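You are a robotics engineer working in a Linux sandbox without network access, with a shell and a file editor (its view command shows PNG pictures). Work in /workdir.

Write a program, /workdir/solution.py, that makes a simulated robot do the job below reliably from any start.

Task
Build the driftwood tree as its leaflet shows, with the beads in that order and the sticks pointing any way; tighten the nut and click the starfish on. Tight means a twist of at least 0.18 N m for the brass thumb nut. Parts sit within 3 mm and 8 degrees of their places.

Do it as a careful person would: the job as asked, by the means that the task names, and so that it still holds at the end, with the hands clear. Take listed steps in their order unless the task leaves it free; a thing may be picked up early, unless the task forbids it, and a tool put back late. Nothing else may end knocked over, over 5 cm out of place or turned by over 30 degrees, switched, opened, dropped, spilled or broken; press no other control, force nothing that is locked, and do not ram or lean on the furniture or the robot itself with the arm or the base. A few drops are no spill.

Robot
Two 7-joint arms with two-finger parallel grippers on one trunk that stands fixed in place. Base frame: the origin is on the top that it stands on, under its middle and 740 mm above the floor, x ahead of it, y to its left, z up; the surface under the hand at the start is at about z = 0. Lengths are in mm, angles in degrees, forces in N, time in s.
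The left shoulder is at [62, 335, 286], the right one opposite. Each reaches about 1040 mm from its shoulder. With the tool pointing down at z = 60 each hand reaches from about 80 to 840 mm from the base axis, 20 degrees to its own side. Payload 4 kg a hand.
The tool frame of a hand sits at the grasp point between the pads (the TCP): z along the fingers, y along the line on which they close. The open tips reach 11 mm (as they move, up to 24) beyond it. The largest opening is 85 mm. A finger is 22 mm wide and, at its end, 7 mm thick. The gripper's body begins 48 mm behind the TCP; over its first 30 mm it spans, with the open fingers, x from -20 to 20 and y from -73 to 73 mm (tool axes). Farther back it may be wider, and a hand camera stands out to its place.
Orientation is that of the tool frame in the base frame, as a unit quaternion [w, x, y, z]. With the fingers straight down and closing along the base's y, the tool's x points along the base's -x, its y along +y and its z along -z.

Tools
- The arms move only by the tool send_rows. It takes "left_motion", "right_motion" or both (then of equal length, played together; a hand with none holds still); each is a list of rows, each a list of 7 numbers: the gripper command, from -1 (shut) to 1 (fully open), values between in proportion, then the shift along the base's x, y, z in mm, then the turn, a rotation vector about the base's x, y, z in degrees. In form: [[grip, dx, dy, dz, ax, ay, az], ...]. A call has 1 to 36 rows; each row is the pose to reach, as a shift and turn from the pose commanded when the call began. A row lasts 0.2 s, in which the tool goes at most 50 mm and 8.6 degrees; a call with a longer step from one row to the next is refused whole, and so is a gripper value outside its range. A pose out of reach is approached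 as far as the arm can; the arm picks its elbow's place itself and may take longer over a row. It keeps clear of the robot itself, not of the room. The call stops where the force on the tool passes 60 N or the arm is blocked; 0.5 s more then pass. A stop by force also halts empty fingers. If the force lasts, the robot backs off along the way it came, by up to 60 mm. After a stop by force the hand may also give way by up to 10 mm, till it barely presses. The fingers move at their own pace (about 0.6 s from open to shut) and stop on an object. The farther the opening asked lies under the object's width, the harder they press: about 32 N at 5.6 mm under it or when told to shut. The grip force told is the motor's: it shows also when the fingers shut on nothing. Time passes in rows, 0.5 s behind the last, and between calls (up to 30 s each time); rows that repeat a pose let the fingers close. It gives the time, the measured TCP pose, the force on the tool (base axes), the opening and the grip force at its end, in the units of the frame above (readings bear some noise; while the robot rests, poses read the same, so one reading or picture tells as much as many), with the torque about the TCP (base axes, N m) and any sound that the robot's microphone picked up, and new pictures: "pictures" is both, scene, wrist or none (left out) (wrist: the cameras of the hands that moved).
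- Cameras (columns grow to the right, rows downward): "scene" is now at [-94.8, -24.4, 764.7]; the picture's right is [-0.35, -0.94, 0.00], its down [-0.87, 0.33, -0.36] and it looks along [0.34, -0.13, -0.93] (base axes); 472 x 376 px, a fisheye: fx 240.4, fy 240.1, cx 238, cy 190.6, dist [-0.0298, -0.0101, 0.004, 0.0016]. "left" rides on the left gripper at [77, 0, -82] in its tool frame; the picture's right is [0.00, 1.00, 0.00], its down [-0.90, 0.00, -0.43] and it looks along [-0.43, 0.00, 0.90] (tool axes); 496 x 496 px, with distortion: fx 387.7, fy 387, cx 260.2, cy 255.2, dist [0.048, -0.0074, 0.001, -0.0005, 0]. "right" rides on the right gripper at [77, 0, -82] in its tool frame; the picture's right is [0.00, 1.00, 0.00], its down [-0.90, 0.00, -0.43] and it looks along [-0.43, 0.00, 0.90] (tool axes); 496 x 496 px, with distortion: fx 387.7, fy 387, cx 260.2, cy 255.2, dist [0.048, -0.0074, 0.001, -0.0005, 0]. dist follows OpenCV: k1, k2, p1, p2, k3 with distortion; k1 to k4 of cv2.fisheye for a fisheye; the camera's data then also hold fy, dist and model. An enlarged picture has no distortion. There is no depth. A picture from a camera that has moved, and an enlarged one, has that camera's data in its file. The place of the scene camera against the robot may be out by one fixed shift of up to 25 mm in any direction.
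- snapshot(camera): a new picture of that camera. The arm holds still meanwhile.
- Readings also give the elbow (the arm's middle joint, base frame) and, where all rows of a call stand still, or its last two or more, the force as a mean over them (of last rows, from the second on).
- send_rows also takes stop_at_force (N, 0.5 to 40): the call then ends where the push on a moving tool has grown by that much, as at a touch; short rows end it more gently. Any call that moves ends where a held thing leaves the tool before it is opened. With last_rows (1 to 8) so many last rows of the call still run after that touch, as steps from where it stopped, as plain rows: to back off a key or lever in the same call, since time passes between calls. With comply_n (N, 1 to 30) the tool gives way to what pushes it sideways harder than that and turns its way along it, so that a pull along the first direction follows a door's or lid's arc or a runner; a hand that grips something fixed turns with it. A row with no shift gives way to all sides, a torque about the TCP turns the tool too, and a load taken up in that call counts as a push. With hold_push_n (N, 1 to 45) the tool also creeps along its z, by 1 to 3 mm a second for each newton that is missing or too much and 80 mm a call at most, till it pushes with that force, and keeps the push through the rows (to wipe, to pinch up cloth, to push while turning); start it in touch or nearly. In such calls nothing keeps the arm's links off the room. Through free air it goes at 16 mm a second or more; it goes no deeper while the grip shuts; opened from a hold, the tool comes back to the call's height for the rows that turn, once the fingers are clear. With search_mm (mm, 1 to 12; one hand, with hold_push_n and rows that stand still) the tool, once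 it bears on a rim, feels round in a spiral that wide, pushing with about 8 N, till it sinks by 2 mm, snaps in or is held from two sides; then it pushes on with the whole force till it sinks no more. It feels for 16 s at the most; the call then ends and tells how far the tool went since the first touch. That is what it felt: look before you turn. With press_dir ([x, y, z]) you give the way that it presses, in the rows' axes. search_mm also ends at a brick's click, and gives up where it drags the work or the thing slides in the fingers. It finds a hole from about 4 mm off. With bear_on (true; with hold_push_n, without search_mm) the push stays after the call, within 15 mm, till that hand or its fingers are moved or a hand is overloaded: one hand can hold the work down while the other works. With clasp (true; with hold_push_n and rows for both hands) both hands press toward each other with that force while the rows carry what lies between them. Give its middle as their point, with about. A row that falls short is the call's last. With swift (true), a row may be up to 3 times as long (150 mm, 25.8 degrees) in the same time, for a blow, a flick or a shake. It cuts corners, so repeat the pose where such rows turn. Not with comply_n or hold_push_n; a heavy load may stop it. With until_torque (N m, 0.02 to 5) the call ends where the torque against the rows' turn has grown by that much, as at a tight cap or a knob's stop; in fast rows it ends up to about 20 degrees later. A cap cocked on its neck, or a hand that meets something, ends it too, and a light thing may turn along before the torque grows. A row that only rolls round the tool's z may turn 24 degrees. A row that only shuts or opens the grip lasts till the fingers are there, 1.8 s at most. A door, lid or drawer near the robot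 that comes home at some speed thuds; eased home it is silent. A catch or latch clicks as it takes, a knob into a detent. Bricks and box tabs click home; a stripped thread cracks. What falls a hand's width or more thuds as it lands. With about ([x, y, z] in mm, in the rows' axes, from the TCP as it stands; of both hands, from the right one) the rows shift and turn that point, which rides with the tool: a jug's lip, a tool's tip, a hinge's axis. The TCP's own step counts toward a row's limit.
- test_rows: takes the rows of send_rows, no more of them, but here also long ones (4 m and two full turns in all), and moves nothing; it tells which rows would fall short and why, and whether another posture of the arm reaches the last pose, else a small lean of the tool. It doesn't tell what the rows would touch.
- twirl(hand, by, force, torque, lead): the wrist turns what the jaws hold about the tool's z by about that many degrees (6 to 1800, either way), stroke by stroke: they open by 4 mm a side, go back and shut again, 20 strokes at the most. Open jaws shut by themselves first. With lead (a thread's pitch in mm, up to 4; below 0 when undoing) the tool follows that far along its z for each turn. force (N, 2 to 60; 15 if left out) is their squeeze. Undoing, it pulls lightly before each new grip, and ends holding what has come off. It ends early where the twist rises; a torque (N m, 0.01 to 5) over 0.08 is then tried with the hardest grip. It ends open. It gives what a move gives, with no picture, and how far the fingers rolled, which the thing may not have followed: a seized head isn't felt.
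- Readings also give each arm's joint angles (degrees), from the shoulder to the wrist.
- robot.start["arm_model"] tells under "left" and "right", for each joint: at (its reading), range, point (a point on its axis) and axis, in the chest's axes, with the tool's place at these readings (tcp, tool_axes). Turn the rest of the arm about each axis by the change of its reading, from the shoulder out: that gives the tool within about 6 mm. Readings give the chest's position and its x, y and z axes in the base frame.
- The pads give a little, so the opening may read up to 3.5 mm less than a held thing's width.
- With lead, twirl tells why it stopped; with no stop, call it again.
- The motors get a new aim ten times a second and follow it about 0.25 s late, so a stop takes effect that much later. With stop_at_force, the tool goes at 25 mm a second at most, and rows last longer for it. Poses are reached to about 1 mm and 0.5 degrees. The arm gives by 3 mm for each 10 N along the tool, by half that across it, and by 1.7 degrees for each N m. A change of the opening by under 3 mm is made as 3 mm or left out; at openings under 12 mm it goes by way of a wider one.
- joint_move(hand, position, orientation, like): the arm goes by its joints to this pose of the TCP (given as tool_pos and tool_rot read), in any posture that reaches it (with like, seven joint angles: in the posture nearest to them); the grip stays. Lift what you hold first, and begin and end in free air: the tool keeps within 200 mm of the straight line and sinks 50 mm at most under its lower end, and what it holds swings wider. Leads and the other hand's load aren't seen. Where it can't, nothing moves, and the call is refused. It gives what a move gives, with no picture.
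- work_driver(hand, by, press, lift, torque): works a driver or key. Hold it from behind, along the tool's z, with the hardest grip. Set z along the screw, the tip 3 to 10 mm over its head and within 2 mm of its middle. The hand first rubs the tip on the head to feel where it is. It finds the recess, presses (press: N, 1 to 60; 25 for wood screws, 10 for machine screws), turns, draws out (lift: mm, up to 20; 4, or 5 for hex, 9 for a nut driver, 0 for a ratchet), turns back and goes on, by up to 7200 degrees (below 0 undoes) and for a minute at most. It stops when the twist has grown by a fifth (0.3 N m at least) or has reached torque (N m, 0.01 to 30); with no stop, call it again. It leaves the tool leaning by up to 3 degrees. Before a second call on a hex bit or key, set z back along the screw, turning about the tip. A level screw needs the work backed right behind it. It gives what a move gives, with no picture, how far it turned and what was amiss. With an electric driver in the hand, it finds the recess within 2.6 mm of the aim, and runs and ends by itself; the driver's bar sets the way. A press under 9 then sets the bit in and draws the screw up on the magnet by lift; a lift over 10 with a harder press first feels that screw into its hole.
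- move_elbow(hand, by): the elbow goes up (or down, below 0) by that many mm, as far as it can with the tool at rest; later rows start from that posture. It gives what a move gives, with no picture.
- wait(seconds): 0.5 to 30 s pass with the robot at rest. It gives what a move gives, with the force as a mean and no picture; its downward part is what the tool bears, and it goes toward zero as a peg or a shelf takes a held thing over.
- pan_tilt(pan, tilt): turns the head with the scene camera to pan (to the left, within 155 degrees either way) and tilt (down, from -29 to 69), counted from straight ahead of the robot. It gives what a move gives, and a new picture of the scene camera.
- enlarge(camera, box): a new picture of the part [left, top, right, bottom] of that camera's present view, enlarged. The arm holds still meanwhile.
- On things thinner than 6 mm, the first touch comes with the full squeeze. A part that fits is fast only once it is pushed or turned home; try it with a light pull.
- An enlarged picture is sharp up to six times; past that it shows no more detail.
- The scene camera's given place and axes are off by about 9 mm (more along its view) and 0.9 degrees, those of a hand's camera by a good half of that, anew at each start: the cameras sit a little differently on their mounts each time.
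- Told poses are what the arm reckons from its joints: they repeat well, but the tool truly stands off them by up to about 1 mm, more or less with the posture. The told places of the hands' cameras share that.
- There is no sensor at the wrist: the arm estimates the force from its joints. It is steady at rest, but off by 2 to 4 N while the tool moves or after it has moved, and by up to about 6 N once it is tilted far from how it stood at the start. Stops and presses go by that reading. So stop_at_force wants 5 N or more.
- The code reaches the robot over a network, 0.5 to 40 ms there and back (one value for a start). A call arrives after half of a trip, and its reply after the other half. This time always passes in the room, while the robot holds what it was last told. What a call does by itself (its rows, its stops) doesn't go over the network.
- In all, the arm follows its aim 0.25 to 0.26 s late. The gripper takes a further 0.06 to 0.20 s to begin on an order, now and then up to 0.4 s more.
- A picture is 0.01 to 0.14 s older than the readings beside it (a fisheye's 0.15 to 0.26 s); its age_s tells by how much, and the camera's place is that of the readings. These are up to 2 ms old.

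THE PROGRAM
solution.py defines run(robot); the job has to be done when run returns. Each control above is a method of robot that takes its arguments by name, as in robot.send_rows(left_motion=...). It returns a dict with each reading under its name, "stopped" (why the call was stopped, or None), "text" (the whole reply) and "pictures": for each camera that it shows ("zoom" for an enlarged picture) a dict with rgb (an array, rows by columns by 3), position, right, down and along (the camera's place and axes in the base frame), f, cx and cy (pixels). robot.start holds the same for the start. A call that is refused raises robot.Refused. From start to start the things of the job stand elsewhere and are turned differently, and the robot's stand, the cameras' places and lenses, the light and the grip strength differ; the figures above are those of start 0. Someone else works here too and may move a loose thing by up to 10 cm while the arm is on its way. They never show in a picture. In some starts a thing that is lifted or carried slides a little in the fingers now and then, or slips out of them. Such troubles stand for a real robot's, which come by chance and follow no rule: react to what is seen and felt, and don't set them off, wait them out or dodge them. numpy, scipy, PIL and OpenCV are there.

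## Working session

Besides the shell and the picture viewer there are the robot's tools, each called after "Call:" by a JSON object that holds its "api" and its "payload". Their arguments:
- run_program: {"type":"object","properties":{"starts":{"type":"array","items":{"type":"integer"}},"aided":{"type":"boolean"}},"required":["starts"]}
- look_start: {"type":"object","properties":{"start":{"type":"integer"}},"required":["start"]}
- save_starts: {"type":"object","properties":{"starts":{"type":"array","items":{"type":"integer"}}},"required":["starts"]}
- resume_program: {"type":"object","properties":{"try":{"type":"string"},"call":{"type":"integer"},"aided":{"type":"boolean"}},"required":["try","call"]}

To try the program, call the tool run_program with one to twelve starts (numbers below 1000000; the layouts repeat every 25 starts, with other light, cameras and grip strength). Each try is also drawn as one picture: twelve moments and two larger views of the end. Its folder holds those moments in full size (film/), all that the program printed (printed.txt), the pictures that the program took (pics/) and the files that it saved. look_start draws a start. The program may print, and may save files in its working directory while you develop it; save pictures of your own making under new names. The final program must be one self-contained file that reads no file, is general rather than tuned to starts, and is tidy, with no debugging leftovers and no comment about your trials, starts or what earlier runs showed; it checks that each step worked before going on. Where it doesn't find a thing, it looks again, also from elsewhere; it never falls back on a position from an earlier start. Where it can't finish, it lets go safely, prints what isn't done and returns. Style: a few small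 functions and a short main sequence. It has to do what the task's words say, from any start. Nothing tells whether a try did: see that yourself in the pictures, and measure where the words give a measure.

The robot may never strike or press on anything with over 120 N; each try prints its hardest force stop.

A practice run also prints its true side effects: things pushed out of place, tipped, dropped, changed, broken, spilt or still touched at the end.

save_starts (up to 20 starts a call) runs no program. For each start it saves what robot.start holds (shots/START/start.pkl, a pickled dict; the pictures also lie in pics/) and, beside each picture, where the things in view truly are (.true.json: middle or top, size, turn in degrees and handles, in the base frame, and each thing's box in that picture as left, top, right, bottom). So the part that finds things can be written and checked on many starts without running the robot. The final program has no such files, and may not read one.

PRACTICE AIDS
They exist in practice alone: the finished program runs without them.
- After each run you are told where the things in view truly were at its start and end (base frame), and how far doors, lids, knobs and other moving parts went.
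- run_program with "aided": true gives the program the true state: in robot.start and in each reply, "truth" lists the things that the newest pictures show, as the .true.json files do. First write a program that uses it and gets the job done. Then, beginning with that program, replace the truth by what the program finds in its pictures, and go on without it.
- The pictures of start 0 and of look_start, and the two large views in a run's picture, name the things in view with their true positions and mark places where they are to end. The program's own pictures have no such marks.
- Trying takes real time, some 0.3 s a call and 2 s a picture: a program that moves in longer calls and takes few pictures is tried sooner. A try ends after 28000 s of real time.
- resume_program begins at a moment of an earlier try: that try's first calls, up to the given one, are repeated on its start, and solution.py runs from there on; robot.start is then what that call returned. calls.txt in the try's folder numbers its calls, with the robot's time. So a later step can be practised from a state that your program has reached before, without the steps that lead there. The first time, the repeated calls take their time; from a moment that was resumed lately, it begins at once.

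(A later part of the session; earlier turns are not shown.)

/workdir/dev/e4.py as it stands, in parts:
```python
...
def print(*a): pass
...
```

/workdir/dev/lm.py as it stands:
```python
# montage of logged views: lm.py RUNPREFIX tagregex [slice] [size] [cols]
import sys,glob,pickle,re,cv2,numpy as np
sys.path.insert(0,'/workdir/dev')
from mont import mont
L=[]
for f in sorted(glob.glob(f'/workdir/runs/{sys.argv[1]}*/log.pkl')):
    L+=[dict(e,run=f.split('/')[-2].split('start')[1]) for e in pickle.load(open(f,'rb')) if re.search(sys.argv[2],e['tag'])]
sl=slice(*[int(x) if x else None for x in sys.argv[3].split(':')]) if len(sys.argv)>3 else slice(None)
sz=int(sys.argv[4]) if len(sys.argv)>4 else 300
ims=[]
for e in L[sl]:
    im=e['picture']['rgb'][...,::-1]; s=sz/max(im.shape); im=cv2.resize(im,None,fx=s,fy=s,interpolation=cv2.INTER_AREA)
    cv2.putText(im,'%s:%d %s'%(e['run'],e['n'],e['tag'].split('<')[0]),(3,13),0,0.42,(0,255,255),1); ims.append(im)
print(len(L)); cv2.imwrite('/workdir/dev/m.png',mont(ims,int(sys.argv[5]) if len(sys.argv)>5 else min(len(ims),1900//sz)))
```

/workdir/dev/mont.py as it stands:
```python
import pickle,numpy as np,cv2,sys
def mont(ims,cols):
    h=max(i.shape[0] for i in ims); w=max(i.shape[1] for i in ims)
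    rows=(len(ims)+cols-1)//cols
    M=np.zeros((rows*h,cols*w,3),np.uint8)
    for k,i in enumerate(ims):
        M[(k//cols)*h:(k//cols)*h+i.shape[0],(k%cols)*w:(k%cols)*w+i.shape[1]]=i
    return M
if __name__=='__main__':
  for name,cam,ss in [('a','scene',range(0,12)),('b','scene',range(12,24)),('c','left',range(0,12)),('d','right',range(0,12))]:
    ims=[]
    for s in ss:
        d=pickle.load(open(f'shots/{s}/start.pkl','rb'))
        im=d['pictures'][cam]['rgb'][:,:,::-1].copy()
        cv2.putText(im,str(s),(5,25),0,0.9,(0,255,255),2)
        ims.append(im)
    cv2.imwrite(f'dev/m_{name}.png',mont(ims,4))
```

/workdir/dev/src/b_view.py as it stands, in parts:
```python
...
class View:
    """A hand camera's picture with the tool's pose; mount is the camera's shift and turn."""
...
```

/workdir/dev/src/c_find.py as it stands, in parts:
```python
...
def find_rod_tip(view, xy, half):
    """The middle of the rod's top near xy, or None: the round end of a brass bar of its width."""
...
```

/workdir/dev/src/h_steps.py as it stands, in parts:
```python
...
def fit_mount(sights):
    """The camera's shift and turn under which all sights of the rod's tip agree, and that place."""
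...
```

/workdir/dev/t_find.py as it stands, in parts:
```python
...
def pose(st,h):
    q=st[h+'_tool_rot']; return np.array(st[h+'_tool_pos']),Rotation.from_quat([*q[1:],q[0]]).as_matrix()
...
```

Call:
{"api": "run_program", "payload": {"starts": [201,212,203,207]}}

```text
start 201: the program ran to its end; ended at 935 s after 467 calls; force stops 0; side effects: none; picture: runs/029_start201/film.png
truly, at the start (base frame, mm): stone foot middle [173.0, 51.0, 114.0], turned 7.0 degrees; longest driftwood stick middle [430.0, 183.0, 8.0], turned -99.0 degrees; green sea glass bead middle [397.0, -61.0, 6.0], turned 170.0 degrees; long driftwood stick middle [260.0, -205.0, 8.0], turned -88.0 degrees; blue sea glass bead middle [380.0, -309.0, 6.0], turned 38.0 degrees; longish driftwood stick middle [350.0, 162.0, 8.0], turned -85.0 degrees; white sea glass bead middle [527.0, -355.0, 6.0], turned 51.0 degrees; shortish driftwood stick middle [390.0, -180.0, 8.0], turned -175.0 degrees; brown sea glass bead middle [146.0, -230.0, 6.0], turned -18.0 degrees; short driftwood stick middle [166.0, 237.0, 8.0], turned 86.0 degrees; teal sea glass bead middle [91.0, -53.0, 6.0], turned -92.0 degrees; shortest driftwood stick middle [318.0, 374.0, 8.0], turned 60.0 degrees; brass thumb nut middle [289.0, -27.0, 6.0], turned -41.0 degrees; starfish topper middle [385.0, 11.0, 8.0], turned 120.0 degrees; driftwood tree leaflet middle [607.0, -30.0, 133.0], turned -95.0 degrees
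truly, at the end (base frame, mm): stone foot middle [176.0, 52.0, 114.0], turned 8.0 degrees; longest driftwood stick middle [175.0, 52.0, 52.0], turned -163.0 degrees; long driftwood stick middle [175.0, 51.0, 80.0], turned -179.0 degrees; longish driftwood stick middle [176.0, 52.0, 108.0], turned 0.0 degrees; shortish driftwood stick middle [176.0, 53.0, 136.0], turned 16.0 degrees; short driftwood stick middle [177.0, 52.0, 164.0], turned 17.0 degrees; shortest driftwood stick middle [174.0, 51.0, 192.0], turned -150.0 degrees; brass thumb nut middle [176.0, 52.0, 205.0], turned -65.0 degrees; starfish topper middle [176.0, 52.0, 247.0], turned -65.0 degrees; palm trunk middle [260.0, 545.0, 37.0], turned -90.0 degrees; palm trunk middle [260.0, 485.0, 37.0], turned -90.0 degrees; palm crown middle [350.0, 519.0, 15.0], turned -90.0 degrees

start 212: the program ran to its end; ended at 1437 s after 722 calls; force stops 0; side effects: none; picture: runs/029_start212/film.png
truly, at the start (base frame, mm): stone foot middle [194.0, -411.0, 114.0], turned -4.0 degrees; longest driftwood stick middle [422.0, -101.0, 8.0], turned 65.0 degrees; green sea glass bead middle [505.0, -619.0, 6.0], turned 164.0 degrees; long driftwood stick middle [151.0, -658.0, 8.0], turned 68.0 degrees; blue sea glass bead middle [486.0, -461.0, 6.0], turned -50.0 degrees; longish driftwood stick middle [231.0, -155.0, 8.0], turned -92.0 degrees; white sea glass bead middle [362.0, -649.0, 6.0], turned 90.0 degrees; shortish driftwood stick middle [377.0, -528.0, 8.0], turned -64.0 degrees; brown sea glass bead middle [304.0, -421.0, 6.0], turned 130.0 degrees; short driftwood stick middle [224.0, -305.0, 8.0], turned 176.0 degrees; teal sea glass bead middle [584.0, -643.0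, 6.0], turned -175.0 degrees; shortest driftwood stick middle [255.0, -3.0, 8.0], turned 52.0 degrees; brass thumb nut middle [424.0, -314.0, 6.0], turned 99.0 degrees; starfish topper middle [400.0, -393.0, 8.0], turned 86.0 degrees; palm crown middle [445.0, 119.0, 15.0], turned -90.0 degrees; palm crown middle [350.0, 119.0, 15.0], turned -90.0 degrees
truly, at the end (base frame, mm): stone foot middle [193.0, -410.0, 114.0], turned -4.0 degrees; longest driftwood stick middle [194.0, -410.0, 52.0], turned 120.0 degrees; long driftwood stick middle [194.0, -410.0, 80.0], turned -59.0 degrees; longish driftwood stick middle [194.0, -411.0, 108.0], turned -60.0 degrees; shortish driftwood stick middle [194.0, -409.0, 136.0], turned -60.0 degrees; brown sea glass bead middle [193.0, -411.0, 150.0], turned 97.0 degrees; short driftwood stick middle [193.0, -410.0, 164.0], turned 75.0 degrees; teal sea glass bead middle [194.0, -411.0, 178.0], turned -129.0 degrees; shortest driftwood stick middle [194.0, -409.0, 192.0], turned 59.0 degrees; brass thumb nut middle [193.0, -410.0, 205.0], turned 6.0 degrees; starfish topper middle [193.0, -410.0, 247.0], turned -10.0 degrees
56 it slipped out of the fingers
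214 it is not where it was
552 it slipped out of the fingers
617 the left arm did not get through (out of reach)
618 the left arm did not get through (out of reach)
673 it slipped out of the fingers

start 203: the program ran to its end; ended at 922 s after 459 calls; force stops 0; side effects: none; picture: runs/029_start203/film.png
truly, at the start (base frame, mm): stone foot middle [325.0, -62.0, 114.0], turned -91.0 degrees; longest driftwood stick middle [458.0, 162.0, 8.0], turned 96.0 degrees; green sea glass bead middle [468.0, -160.0, 6.0], turned 46.0 degrees; long driftwood stick middle [261.0, -288.0, 8.0], turned -93.0 degrees; blue sea glass bead middle [580.0, -467.0, 6.0], turned -31.0 degrees; longish driftwood stick middle [89.0, 158.0, 8.0], turned -179.0 degrees; white sea glass bead middle [443.0, -335.0, 6.0], turned 6.0 degrees; shortish driftwood stick middle [430.0, -403.0, 8.0], turned -16.0 degrees; short driftwood stick middle [311.0, 116.0, 8.0], turned -84.0 degrees; teal sea glass bead middle [486.0, -96.0, 6.0], turned 173.0 degrees; shortest driftwood stick middle [94.0, 33.0, 8.0], turned -116.0 degrees; brass thumb nut middle [164.0, -181.0, 6.0], turned 178.0 degrees; starfish topper middle [359.0, -222.0, 8.0], turned 155.0 degrees; driftwood tree leaflet middle [631.0, -90.0, 133.0], turned -90.0 degrees
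truly, at the end (base frame, mm): stone foot middle [327.0, -60.0, 114.0], turned -89.0 degrees; longest driftwood stick middle [328.0, -60.0, 52.0], turned 47.0 degrees; long driftwood stick middle [328.0, -60.0, 80.0], turned -43.0 degrees; longish driftwood stick middle [327.0, -60.0, 108.0], turned 136.0 degrees; shortish driftwood stick middle [328.0, -61.0, 136.0], turned -133.0 degrees; short driftwood stick middle [327.0, -61.0, 164.0], turned -119.0 degrees; shortest driftwood stick middle [327.0, -62.0, 192.0], turned -119.0 degrees; brass thumb nut middle [327.0, -60.0, 205.0], turned -177.0 degrees; starfish topper middle [327.0, -60.0, 247.0], turned -22.0 degrees; keeper cottage middle [270.0, 535.0, 19.0], turned -90.0 degrees

start 207: the program ran to its end; ended at 1846 s after 913 calls; force stops 0; side effects: none; picture: runs/029_start207/film.png
truly, at the start (base frame, mm): stone foot middle [337.0, -13.0, 114.0], turned -104.0 degrees; longest driftwood stick middle [446.0, 344.0, 8.0], turned 80.0 degrees; green sea glass bead middle [435.0, -378.0, 6.0], turned 90.0 degrees; long driftwood stick middle [304.0, -226.0, 8.0], turned -90.0 degrees; blue sea glass bead middle [445.0, -299.0, 6.0], turned -37.0 degrees; longish driftwood stick middle [206.0, 204.0, 8.0], turned 64.0 degrees; white sea glass bead middle [166.0, -294.0, 6.0], turned -155.0 degrees; shortish driftwood stick middle [192.0, -83.0, 8.0], turned 85.0 degrees; short driftwood stick middle [342.0, 181.0, 8.0], turned 130.0 degrees; teal sea glass bead middle [470.0, -63.0, 6.0], turned -92.0 degrees; shortest driftwood stick middle [301.0, 339.0, 8.0], turned -25.0 degrees; brass thumb nut middle [489.0, -170.0, 6.0], turned 87.0 degrees; starfish topper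 middle [402.0, -221.0, 8.0], turned 75.0 degrees; driftwood tree leaflet middle [608.0, 77.0, 133.0], turned -89.0 degrees
truly, at the end (base frame, mm): stone foot middle [433.0, -146.0, 114.0], turned -167.0 degrees; longest driftwood stick middle [433.0, -147.0, 52.0], turned 176.0 degrees; long driftwood stick middle [434.0, -147.0, 80.0], turned -138.0 degrees; longish driftwood stick middle [433.0, -146.0, 108.0], turned 161.0 degrees; shortish driftwood stick middle [433.0, -148.0, 136.0], turned 176.0 degrees; short driftwood stick middle [434.0, -146.0, 164.0], turned 57.0 degrees; shortest driftwood stick middle [435.0, -146.0, 192.0], turned -5.0 degrees; brass thumb nut middle [433.0, -146.0, 205.0], turned 50.0 degrees; starfish topper middle [433.0, -146.0, 247.0], turned 44.0 degrees; driftwood tree leaflet middle [608.0, 77.0, 133.0], turned -89.0 degrees; palm trunk middle [260.0, 545.0, 37.0], turned -90.0 degrees; palm trunk middle [260.0, 485.0, 37.0], turned -90.0 degrees; palm crown middle [350.0, 519.0, 15.0], turned -90.0 degrees
167 it is not seen on the tree
238 it is not in sight
437 the fingers met something
490 it slipped out of the fingers
595 it slipped out of the fingers
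660 it slipped out of the fingers
734 it slipped out of the fingers
783 the right arm did not get through (out of reach)
785 the right arm did not get through (out of reach)
847 the right arm did not get through (out of reach)
849 the right arm did not get through (out of reach)
910 the right arm did not get through (out of reach)
Stopped: the right arm did not get through (out of reach). Not on the tree: starfish
913 it slipped out of the fingers
The right hand could not be parked: it slipped out of the fingers.
```

```bash
cd /workdir
cat > dev/ctx.sh <<'E'
#!/bin/bash
# ctx.sh RUN N [before] [after]: dev.txt lines round call N
f=/workdir/runs/$1/dev.txt; n=$(grep -n "^$2 " $f | head -1 | cut -d: -f1); sed -n "$((n-${3:-8})),$((n+${4:-2}))p" $f | sed -E 's/<(_go|go|persist|fetch)//g; s/ +/ /g; s/\[ /[/g; s/; the commanded pose.*//; s/stopped in row ([0-9]+) \([a-z]+ hand\): /R\1 /; s/the force on the tool changed by as much as was asked/TOUCH/; s/ t [0-9.]+//' | cut -c1-${W:-170}
E
chmod +x dev/ctx.sh; dev/ctx.sh 029_start207 166 18 3; grep -n "stance" runs/029_start207/dev.txt | awk '$5>3' | cut -c1-120 | head
```

```text
146 r move<pick<thread [445.6 -315.6 174.6] w 85.3 F [1.1 2.1 -0.3] q [-60 48 -49 104 -15 59 117] 
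148 r move<pick<thread [447.4 -308.5 69.7] w 85.3 F [1.5 1.7 0. ] q [-57 61 -44 106 -10 47 122] 
150 r set_opening<pick<thread [447.4 -308.6 69.8] w 37.6 F [1.7 1.7 0.1] q [-57 60 -44 106 -10 47 122] 
151 r move<pick<thread [445.9 -309.5 42.7] w 37.6 F [0.1 1.6 -1.3] q [-56 64 -43 106 -9 44 124] 
152 r move<pick<thread [445.8 -309.2 24.5] w 37.6 F [0.2 2.2 -0.4] q [-56 66 -42 106 -8 43 124] 
153 r set_opening<pick<thread [445.8 -309.2 24.5] w 23.5 F [0.2 2.2 -0.3] q [-56 66 -42 106 -8 43 124] 
154 r move<rise<pick<thread [446. -309.4 360.5] w 23.5 F [0.1 1.8 -0.7] q [-65 32 -57 90 -23 83 105] 
 stance right cost 0.3 head 120.0 tilt 50 [345.1 -23. 112.9] [-12 21 -37 96 -38 77 108]
155 r hop<swing<locate_rod [428.4 -158.5 354.1] w 23.5 F [-0.2 1.4 -0.7] q [-38 28 -47 92 -29 80 107] 
156 r hop<swing<locate_rod [345.3 -22.5 360.5] w 23.5 F [0.3 0.8 -0.6] q [-13 22 -37 95 -38 77 109] 
157 r move<locate_rod<thread [385.5 -41.7 266.5] w 23.5 F [-0.7 1.9 0. ] q [-12 33 -35 98 -33 68 117] 
 hole off 1.0 0.1
160 r move<start_on_rod<thread [344. -22.1 272.1] w 23.5 F [-1.2 0.8 -0.6] q [-12 29 -37 104 -36 64 117] 
161 r move<start_on_rod<thread [344. -21.9 256.8] w 23.5 F [-1.3 1.1 0.3] q [-12 31 -37 106 -36 62 119] 
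162 r move<start_on_rod<thread [343.2 -21.5 244.8] w 23.5 F [-2.7 0.3 0.1] q [-11 32 -37 106 -36 61 120] 
163 r move<thread [343.1 -21.4 113.2] w 23.5 F [-2.5 0.5 -0.3] q [-9 49 -34 112 -36 43 132] 
164 r set_opening<let_go<thread [344.7 -21.9 112.8] w 38.4 F [0. 2.6 0. ] q [-9 49 -34 112 -36 44 132] 
165 r move<thread [350.1 -32.8 138.5] w 38.4 F [0.5 0.9 -1.3] q [-10 45 -34 111 -35 48 130] 
166 r move<rise<thread [350.5 -32.6 360.3] w 38.4 F [-1. 1.6 -0.6] q [-14 22 -37 95 -37 78 109] 
 top tint blue bead [0.39 -0.296]
 SETBACK it is not seen on the tree
168 l set_opening<recover [330. 560.2 459.9] w 85.3 F [-0.9 -0.6 -0.3] q [-50 -10 1 93 -13 76 32] 
303:   stance left cost 3.1 head 245.4 tilt 50 [208.3 213.7  24.8] [ 75 -21  74 120 -26  86 116]
```

View /workdir/runs/029_start207/film.png

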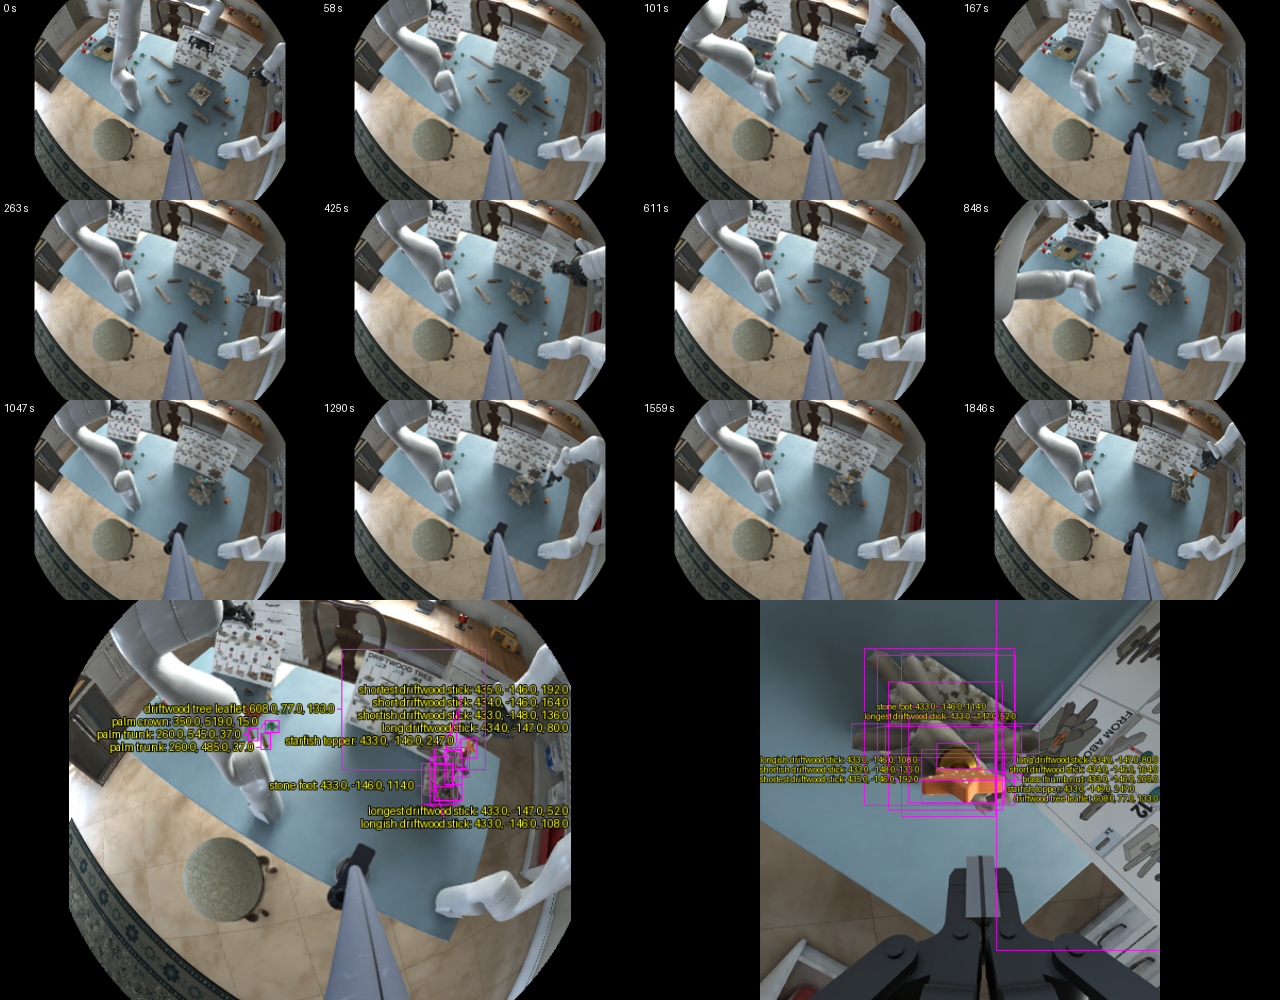

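```bash
cd /workdir; for n in 437 490 595 660 734; do dev/ctx.sh 029_start207 $n 2 1; echo; done; dev/ctx.sh 029_start207 783 4 4; echo; dev/ctx.sh 029_start207 910 9 9; cd dev; python3 lm.py 029_start207 'tops_the' 2:7 300 5
```

```text
435 r set_opening<pick<thread [347.4 179.4 72. ] w 42.4 F [1.2 0.9 -0.2] q [40 51 -22 80 0 47 75] 
436 r move<pick<thread [335.8 180.8 48.9] w 42.4 F [-1.2 -0.2 0.4] q [41 52 -21 83 1 42 73] 
437 r move<pick<thread [337.1 180.9 36.8] w 42.4 F [0.9 -0.5 0.6] q [41 53 -21 83 1 41 74] R1 TOUCH
 SETBACK the fingers met something

489 r set_opening<pick<thread [558.6 -288.1 24.7] w 26.0 F [1.2 1. 0.7] q [-42 62 -30 101 -42 37 136] 
 SETBACK it slipped out of the fingers
490 r move<rise<pick<thread [558. -288.9 108.8] w 0.0 F [1.4 1.6 0.3] q [-42 51 -29 102 -42 44 128] R4 the held thing left the tool
491 l set_opening<recover [330.2 560.1 459.8] w 85.3 F [0. -1. -1.2] q [-50 -10 1 93 -13 76 32] 

594 r set_opening<pick<thread [356.3 372.5 25. ] w 26.0 F [-0.2 0.7 -0.3] q [46 74 -10 53 -52 52 108] 
 SETBACK it slipped out of the fingers
595 r move<rise<pick<thread [356.5 371.9 359.8] w 0.0 F [-0.6 0.6 -0.3] q [49 55 -5 30 -44 79 73] heard: thud | R12 the held thing left the tool
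596 l set_opening<recover [329.7 559.7 459.8] w 85.3 F [-1.3 0.3 -1. ] q [-7 -14 32 94 -1 75 20] 

659 r set_opening<pick<thread [490.1 -168.6 27. ] w 26.5 F [-0.5 -0.2 1.6] q [34 43 20 104 -24 36 -104] 
 SETBACK it slipped out of the fingers
660 r move<rise<pick<thread [489.8 -168.6 207.2] w 0.0 F [1.3 -1. 0. ] q [40 27 28 93 -14 63 -112] heard: thud | R7 the held thing left the tool
661 l set_opening<recover [329.8 559.9 459.8] w 85.3 F [0.3 -0.5 -0.1] q [-50 -10 1 93 -13 76 32] 

733 r set_opening<pick<click_on [390.4 -218.3 25.6] w 33.2 F [0.2 -1.5 1. ] q [-7 43 -32 117 28 35 122] 
 SETBACK it slipped out of the fingers
734 r move<rise<pick<click_on [390.4 -218.7 130.2] w 0.0 F [1.2 -0.7 1. ] q [-15 31 -42 112 19 52 128] R4 the held thing left the tool
735 l set_opening<recover [330.1 559.8 459.5] w 85.3 F [-1.2 -0.9 0.6] q [-50 -10 1 93 -13 76 32] 

779 r move<start_on_rod<click_on [344.9 -22.7 273.7] w 33.2 F [0.1 1.4 0.8] q [15 23 -1 104 -47 74 -53] 
780 r move<start_on_rod<click_on [344.6 -22.6 258.9] w 33.2 F [0. 1. -0.1] q [14 24 -1 106 -48 72 -52] 
781 r move<start_on_rod<click_on [345. -22.5 252.6] w 33.2 F [0.4 1.2 -0.2] q [14 25 -1 106 -48 72 -50] R1 TOUCH
782 r start_on_rod<click_on [346.4 -26.6 241.9] w 33.2 F [0.1 -0.6 1.5] q [13 27 -2 106 -48 73 -48] the right tool went since the first touch: [1.3, -4.4, -10.7] | R1 it 
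783 r move<click_on [346.4 -26.9 241. ] w 33.2 F [-0.9 -1.4 14.9] q [13 28 -2 106 -48 73 -47] 
 SETBACK the right arm did not get through (out of reach)
784 l set_opening<recover [330.3 560.3 459.9] w 85.3 F [-0.6 0. 1.2] q [-51 -10 1 93 -13 76 32] 
785 r move<rise<recover [346.2 -26. 354. ] w 33.2 F [-0.1 0.9 -0.2] q [13 19 -2 95 -46 86 -62] 
 SETBACK the right arm did not get through (out of reach)

900 r hop<swing<locate_rod [496.9 -200.3 375.6] w 32.8 F [0.9 0.4 0.5] q [-41 29 -70 79 7 78 94] 
901 r hop<swing<locate_rod [436.2 -98.9 380.8] w 32.8 F [0.7 -0.6 1.4] q [-29 20 -88 92 35 72 87] 
902 r hop<swing<locate_rod [324.6 -20. 360. ] w 32.8 F [1.7 -0.4 0.3] q [-18 10 -105 118 63 64 80] 
903 r move<locate_rod<click_on [352.8 -11.9 298.6] w 32.8 F [0.9 -1.4 -1. ] q [10 14 -74 124 74 59 68] 
905 r move<start_on_rod<click_on [323.7 -17.6 273.6] w 32.8 F [2.2 0.5 -0.5] q [19 16 -72 128 76 63 58] 
906 r move<start_on_rod<click_on [323.8 -17.1 259.3] w 32.8 F [1.9 -0.1 -0.4] q [22 19 -70 130 79 64 54] 
907 r move<start_on_rod<click_on [324. -16.9 251. ] w 32.8 F [1.3 -0.4 0.5] q [24 20 -68 131 81 65 51] R1 TOUCH
908 r start_on_rod<click_on [319.7 -17.9 241.7] w 32.8 F [5.6 -3.9 9.7] q [28 21 -66 133 84 66 46] the right tool went since the first touch: [-3.3, -0.8, -2.4]
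909 r move<click_on [320.8 -18.3 239.7] w 32.8 F [8.6 -5.1 18.9] q [30 22 -65 134 85 67 44] heard: snap
910 r move<click_on [317.8 -17.8 241.1] w 32.8 F [3.9 -1.7 -2.6] q [27 20 -66 133 83 64 47] 
 SETBACK the right arm did not get through (out of reach)
911 r move<rise<withdraw [315.9 -16.7 361.5] w 32.8 F [1.3 -0.1 -13.4] q [11 -8 -61 118 46 46 96] 
 stance right cost 1.5 head 105.0 tilt 50 [502.7 -320.2 24.4] [-51 46 -62 68 -10 96 100]
912 r hop<swing<lay_down [431.6 -129. 313.8] w 32.8 F [0.5 -0.7 -11.6] q [-13 16 -59 96 24 67 98] 
 SETBACK it slipped out of the fingers
913 r hop<swing<lay_down [455.7 -167.9 317.7] w 0.0 F [0.9 0. 0.7] q [-24 24 -60 87 14 75 99] stopped (right hand): the held thing left the tool
14
```

View /workdir/dev/m.png

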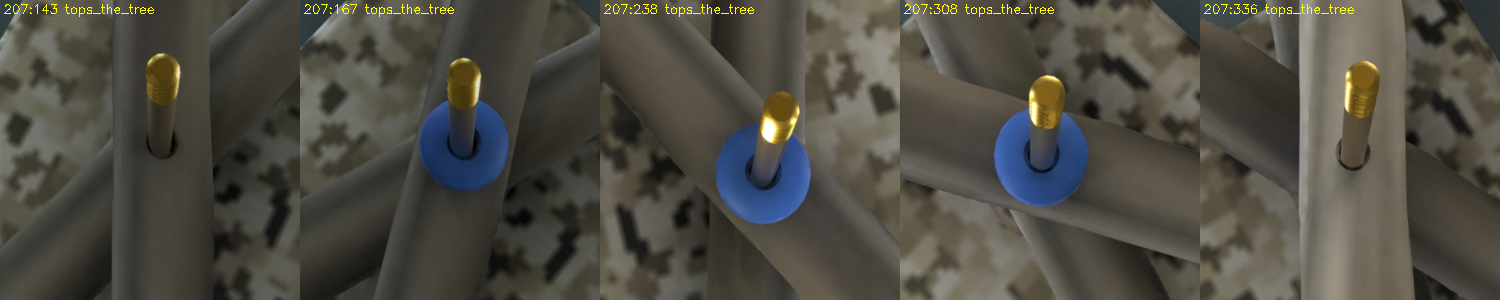

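```bash
cd /workdir/dev; cat > t_x.py <<'E'
import sys,glob,pickle
exec(''.join(open(f).read() for f in sorted(glob.glob('/workdir/dev/src/[a-h]_*.py'))))
np.set_printoptions(precision=1,suppress=True,linewidth=200)
for run in sorted(glob.glob('/workdir/runs/029*')):
    L=pickle.load(open(run+'/log.pkl','rb')); print(run[-3:])
    V=lambda e:View(e['picture'],e['pose'],e['opening'],e['tint'],e['mount'])
    for h in('left','right'):
        S=[(V(e),find_rod_tip(V(e),e['args'][0][:2],e['args'][1]-8)) for e in L if 'calibrate' in e['tag'] and e['hand']==h]
        S=[s for s in S if s[1] is not None][-6:]
        if len(S)<4: print(' ',h,'none'); continue
        m,xy=fit_mount(S); print(' ',h,len(S),np.round(m,2).tolist(),xy)
        T=[(e,find_rod_tip(V(e),e['args'][0][:2],14)) for e in L if 'locate_rod' in e['tag'] and e['hand']==h]
        print('    ',' '.join('%s%s'%('S' if 'click' in e['tag'] else '',t-xy if t is not None else None) for e,t in T))
E
python3 t_x.py
```

```text
201
  left 6 [1.47, 0.41, 0.1, -0.21, 0.25, 0.17] [174.1  50.9]
     [-0.1  0.3] [-0.2  0.4] [0.3 0.7] [0.3 0.8] [0.3 0.7] [-0.1  0.6] [-0.3  0.7] S[1.3 1. ]
  right 6 [-4.68, -7.42, 1.71, 0.28, -0.69, -0.19] [173.6  50. ]
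     [ 0.3 -0.2] [ 0.2 -0.4] [ 0.3 -0.3] [ 0.6 -0.4] [0.3 1.1]
203
  left 6 [1.55, 2.37, -0.36, 0.08, -0.02, -0.12] [324.3 -61.7]
     [0.8 0.2] [0.7 0.5] [0.9 0.3] [1.  0.4] [1.1 0.7] [1.2 0.6] [0.8 0.6] [0.9 0.7] [ 0.3 -1.2] S[0.9 1.6]
  right 6 [0.51, -2.67, 0.23, 0.04, 0.11, 0.08] [324.2 -61.5]
     [ 0.3 -0.3] [ 0.4 -0.4] [ 0.3 -0.4]
207
  left 6 [-6.77, 4.89, -0.7, 0.03, -0.18, -0.07] [337.1 -12.7]
     [0.5 0.8] [ 0.1 -0.7] [0.9 0.3] [0.8 0.8] [0.8 0.8] [1.  0.2]
  right 6 [-5.75, -4.04, -6.72, 0.19, 0.61, 0.23] [337.9 -12.3]
     [ 1.7 -0.6] [ 1.7 -1. ] [ 1.6 -0.6] [ 1.9 -0.8] [ 1.9 -0.7] [ 1.6 -1. ] S[-1.   3.6] S[ 3.4 -4.1] S[ 1.5 -1.1]
212
  left none
  right 6 [-3.67, -1.46, -7.45, 0.72, 0.09, -0.07] [ 194.5 -411.2]
     [ 0.8 -0.4] [ 0.6 -0.8] [ 1.  -0.5] [ 0.5 -0.4] [ 1.  -0.4] [ 0.6 -0.5] [ 1.1 -0.2] [ 0.5 -1. ] [ 0.6 -0.9] [-0.5 -0.4] S[-0.4  2.7]
```

```bash
cd /workdir && wc -l dev/src/*.py && cat dev/build.sh dev/x.sh dev/wrap.py
```

```text
   80 dev/src/a_head.py
  107 dev/src/b_view.py
  122 dev/src/c_find.py
   53 dev/src/d_table.py
  158 dev/src/e_plan.py
   97 dev/src/f_hand.py
   95 dev/src/g_bench.py
  293 dev/src/h_steps.py
   28 dev/src/z_run.py
 1033 total
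#!/bin/bash
cd /workdir
cat dev/src/*.py > solution.py
[ "$1" = dev ] && cat $2 dev/wrap.py >> solution.py
python3 -m py_compile solution.py && wc -l solution.py
#!/bin/bash
# x.sh extra.py RUN : dev build with RUN's state.pkl embedded
cd /workdir
python3 - "$1" "$2" <<'P'
import sys,zlib,base64
b=base64.b64encode(zlib.compress(open(f'runs/{sys.argv[2]}/state.pkl','rb').read())).decode()
open('/tmp/x.py','w').write(f'''
_S="{b}"
def load_state(robot):
    import zlib,base64,pickle
    s=pickle.loads(zlib.decompress(base64.b64decode(_S))); P={{p.name:p for p in ORDER}}
    if 'left' not in robot.start.get('pictures',{{}}) or 'right' not in robot.start['pictures']:
        robot.start['pictures']={{n:robot.snapshot(camera=n)['pictures'][n] for n in ('left','right')}}
    b=Bench(robot)
    for h,(t,m) in zip(b.hands,s['hands']):
        h.tint,h.mount=t,m
        if h.opening<70: h.grip=h.opening/42.5-1
    b.fitted={{P[k]:v for k,v in s['fitted'].items()}}; b.loose={{P[k]:Place(*v) for k,v in s['loose'].items()}}; b.foot=Place(*s['foot'])
    b.scenery=ROBOT+[Block(m,t) for m,t in s['scenery'][3:]]; b.edge=Block(s['edge'],0)
    return b
'''+open(sys.argv[1]).read())
P
dev/build.sh dev /tmp/x.py


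# ---- dev wrapper
import pickle as _pk, traceback as _tb, sys as _sys, time as _time
QUIET=globals().get("QUIET",False); _LOG=[]; _OUT=open('dev.txt','w')
def dbg(*a): _OUT.write(' '.join(str(np.round(x,1)) if isinstance(x,(float,np.ndarray)) else str(x) for x in a)+'\n'); _OUT.flush()
_N=[0]
def _chain():
    f=_sys._getframe(2); n=[]
    while f and len(n)<5:
        if f.f_code.co_name not in('do','send','_do','_look','_run','run','<module>','<listcomp>'): n.append(f.f_code.co_name)
        if f.f_code.co_name=='_run': break
        f=f.f_back
    return '<'.join(n)
_do0=Hand.do
def _do(self,control,**k):
    _N[0]+=1; r0=[None]; note=self.note
    def n2(r): r0[0]=r; note(r)
    self.note=n2
    try: return _do0(self,control,**k)
    finally:
        del self.note; r=r0[0]
        if r is None: dbg(_N[0],_chain(),'REFUSED')
        else:
            ex=[l for l in r['text'].split('\n') if not l.startswith(('left_','right_','time','chest','head')) and 'joints allow' not in l]
            dbg(_N[0],self.name[0],_chain(),'t',r['time'],self.position,'w',float(self.opening),'F',self.force,'q',np.round(self.joints).astype(int),' | '.join(ex)[:400])
Hand.do=_do
_look0=Hand.look
def _look(self,*a):
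    _N[0]+=1; v=_look0(self,*a)
    _LOG.append(dict(n=_N[0],tag=_chain(),hand=self.name,picture=v.picture,pose=v.pose,opening=v.opening,tint=self.tint,mount=self.mount.copy(),args=a,load=None if self.load is None else (self.load.part.name,self.load.tilt,self.load.point)))
    return v
Hand.look=_look
_go0=Bench.go
def _go(self,st):
    dbg('   stance',st.hand.name,'cost',float(st.cost),'head',float(st.heading),'tilt',st.tilt,st.position,np.round(st.top.joints).astype(int)); return _go0(self,st)
Bench.go=_go
_init0=Setback.__init__
def _init(self,*a): _init0(self,*a); dbg('   SETBACK',*a); (_N[0]<0 or not QUIET) and print(_N[0],*a)
Setback.__init__=_init
def save_state(b):
    _pk.dump(dict(hands=[(h.tint,h.mount) for h in b.hands],fitted={p.name:v for p,v in b.fitted.items()},loose={p.name:tuple(v) for p,v in b.loose.items()},foot=tuple(b.foot),
       scenery=[(k.distance==0,k.top) for k in b.scenery],edge=b.edge.distance==0),open('state.pkl','wb'))
_real_run=run
def _run(robot):
    try: _real_run(robot)
    except Exception: print(_tb.format_exc()[-250:]); dbg(_tb.format_exc())
    finally: _pk.dump(_LOG,open('log.pkl','wb'))
run=_run
```

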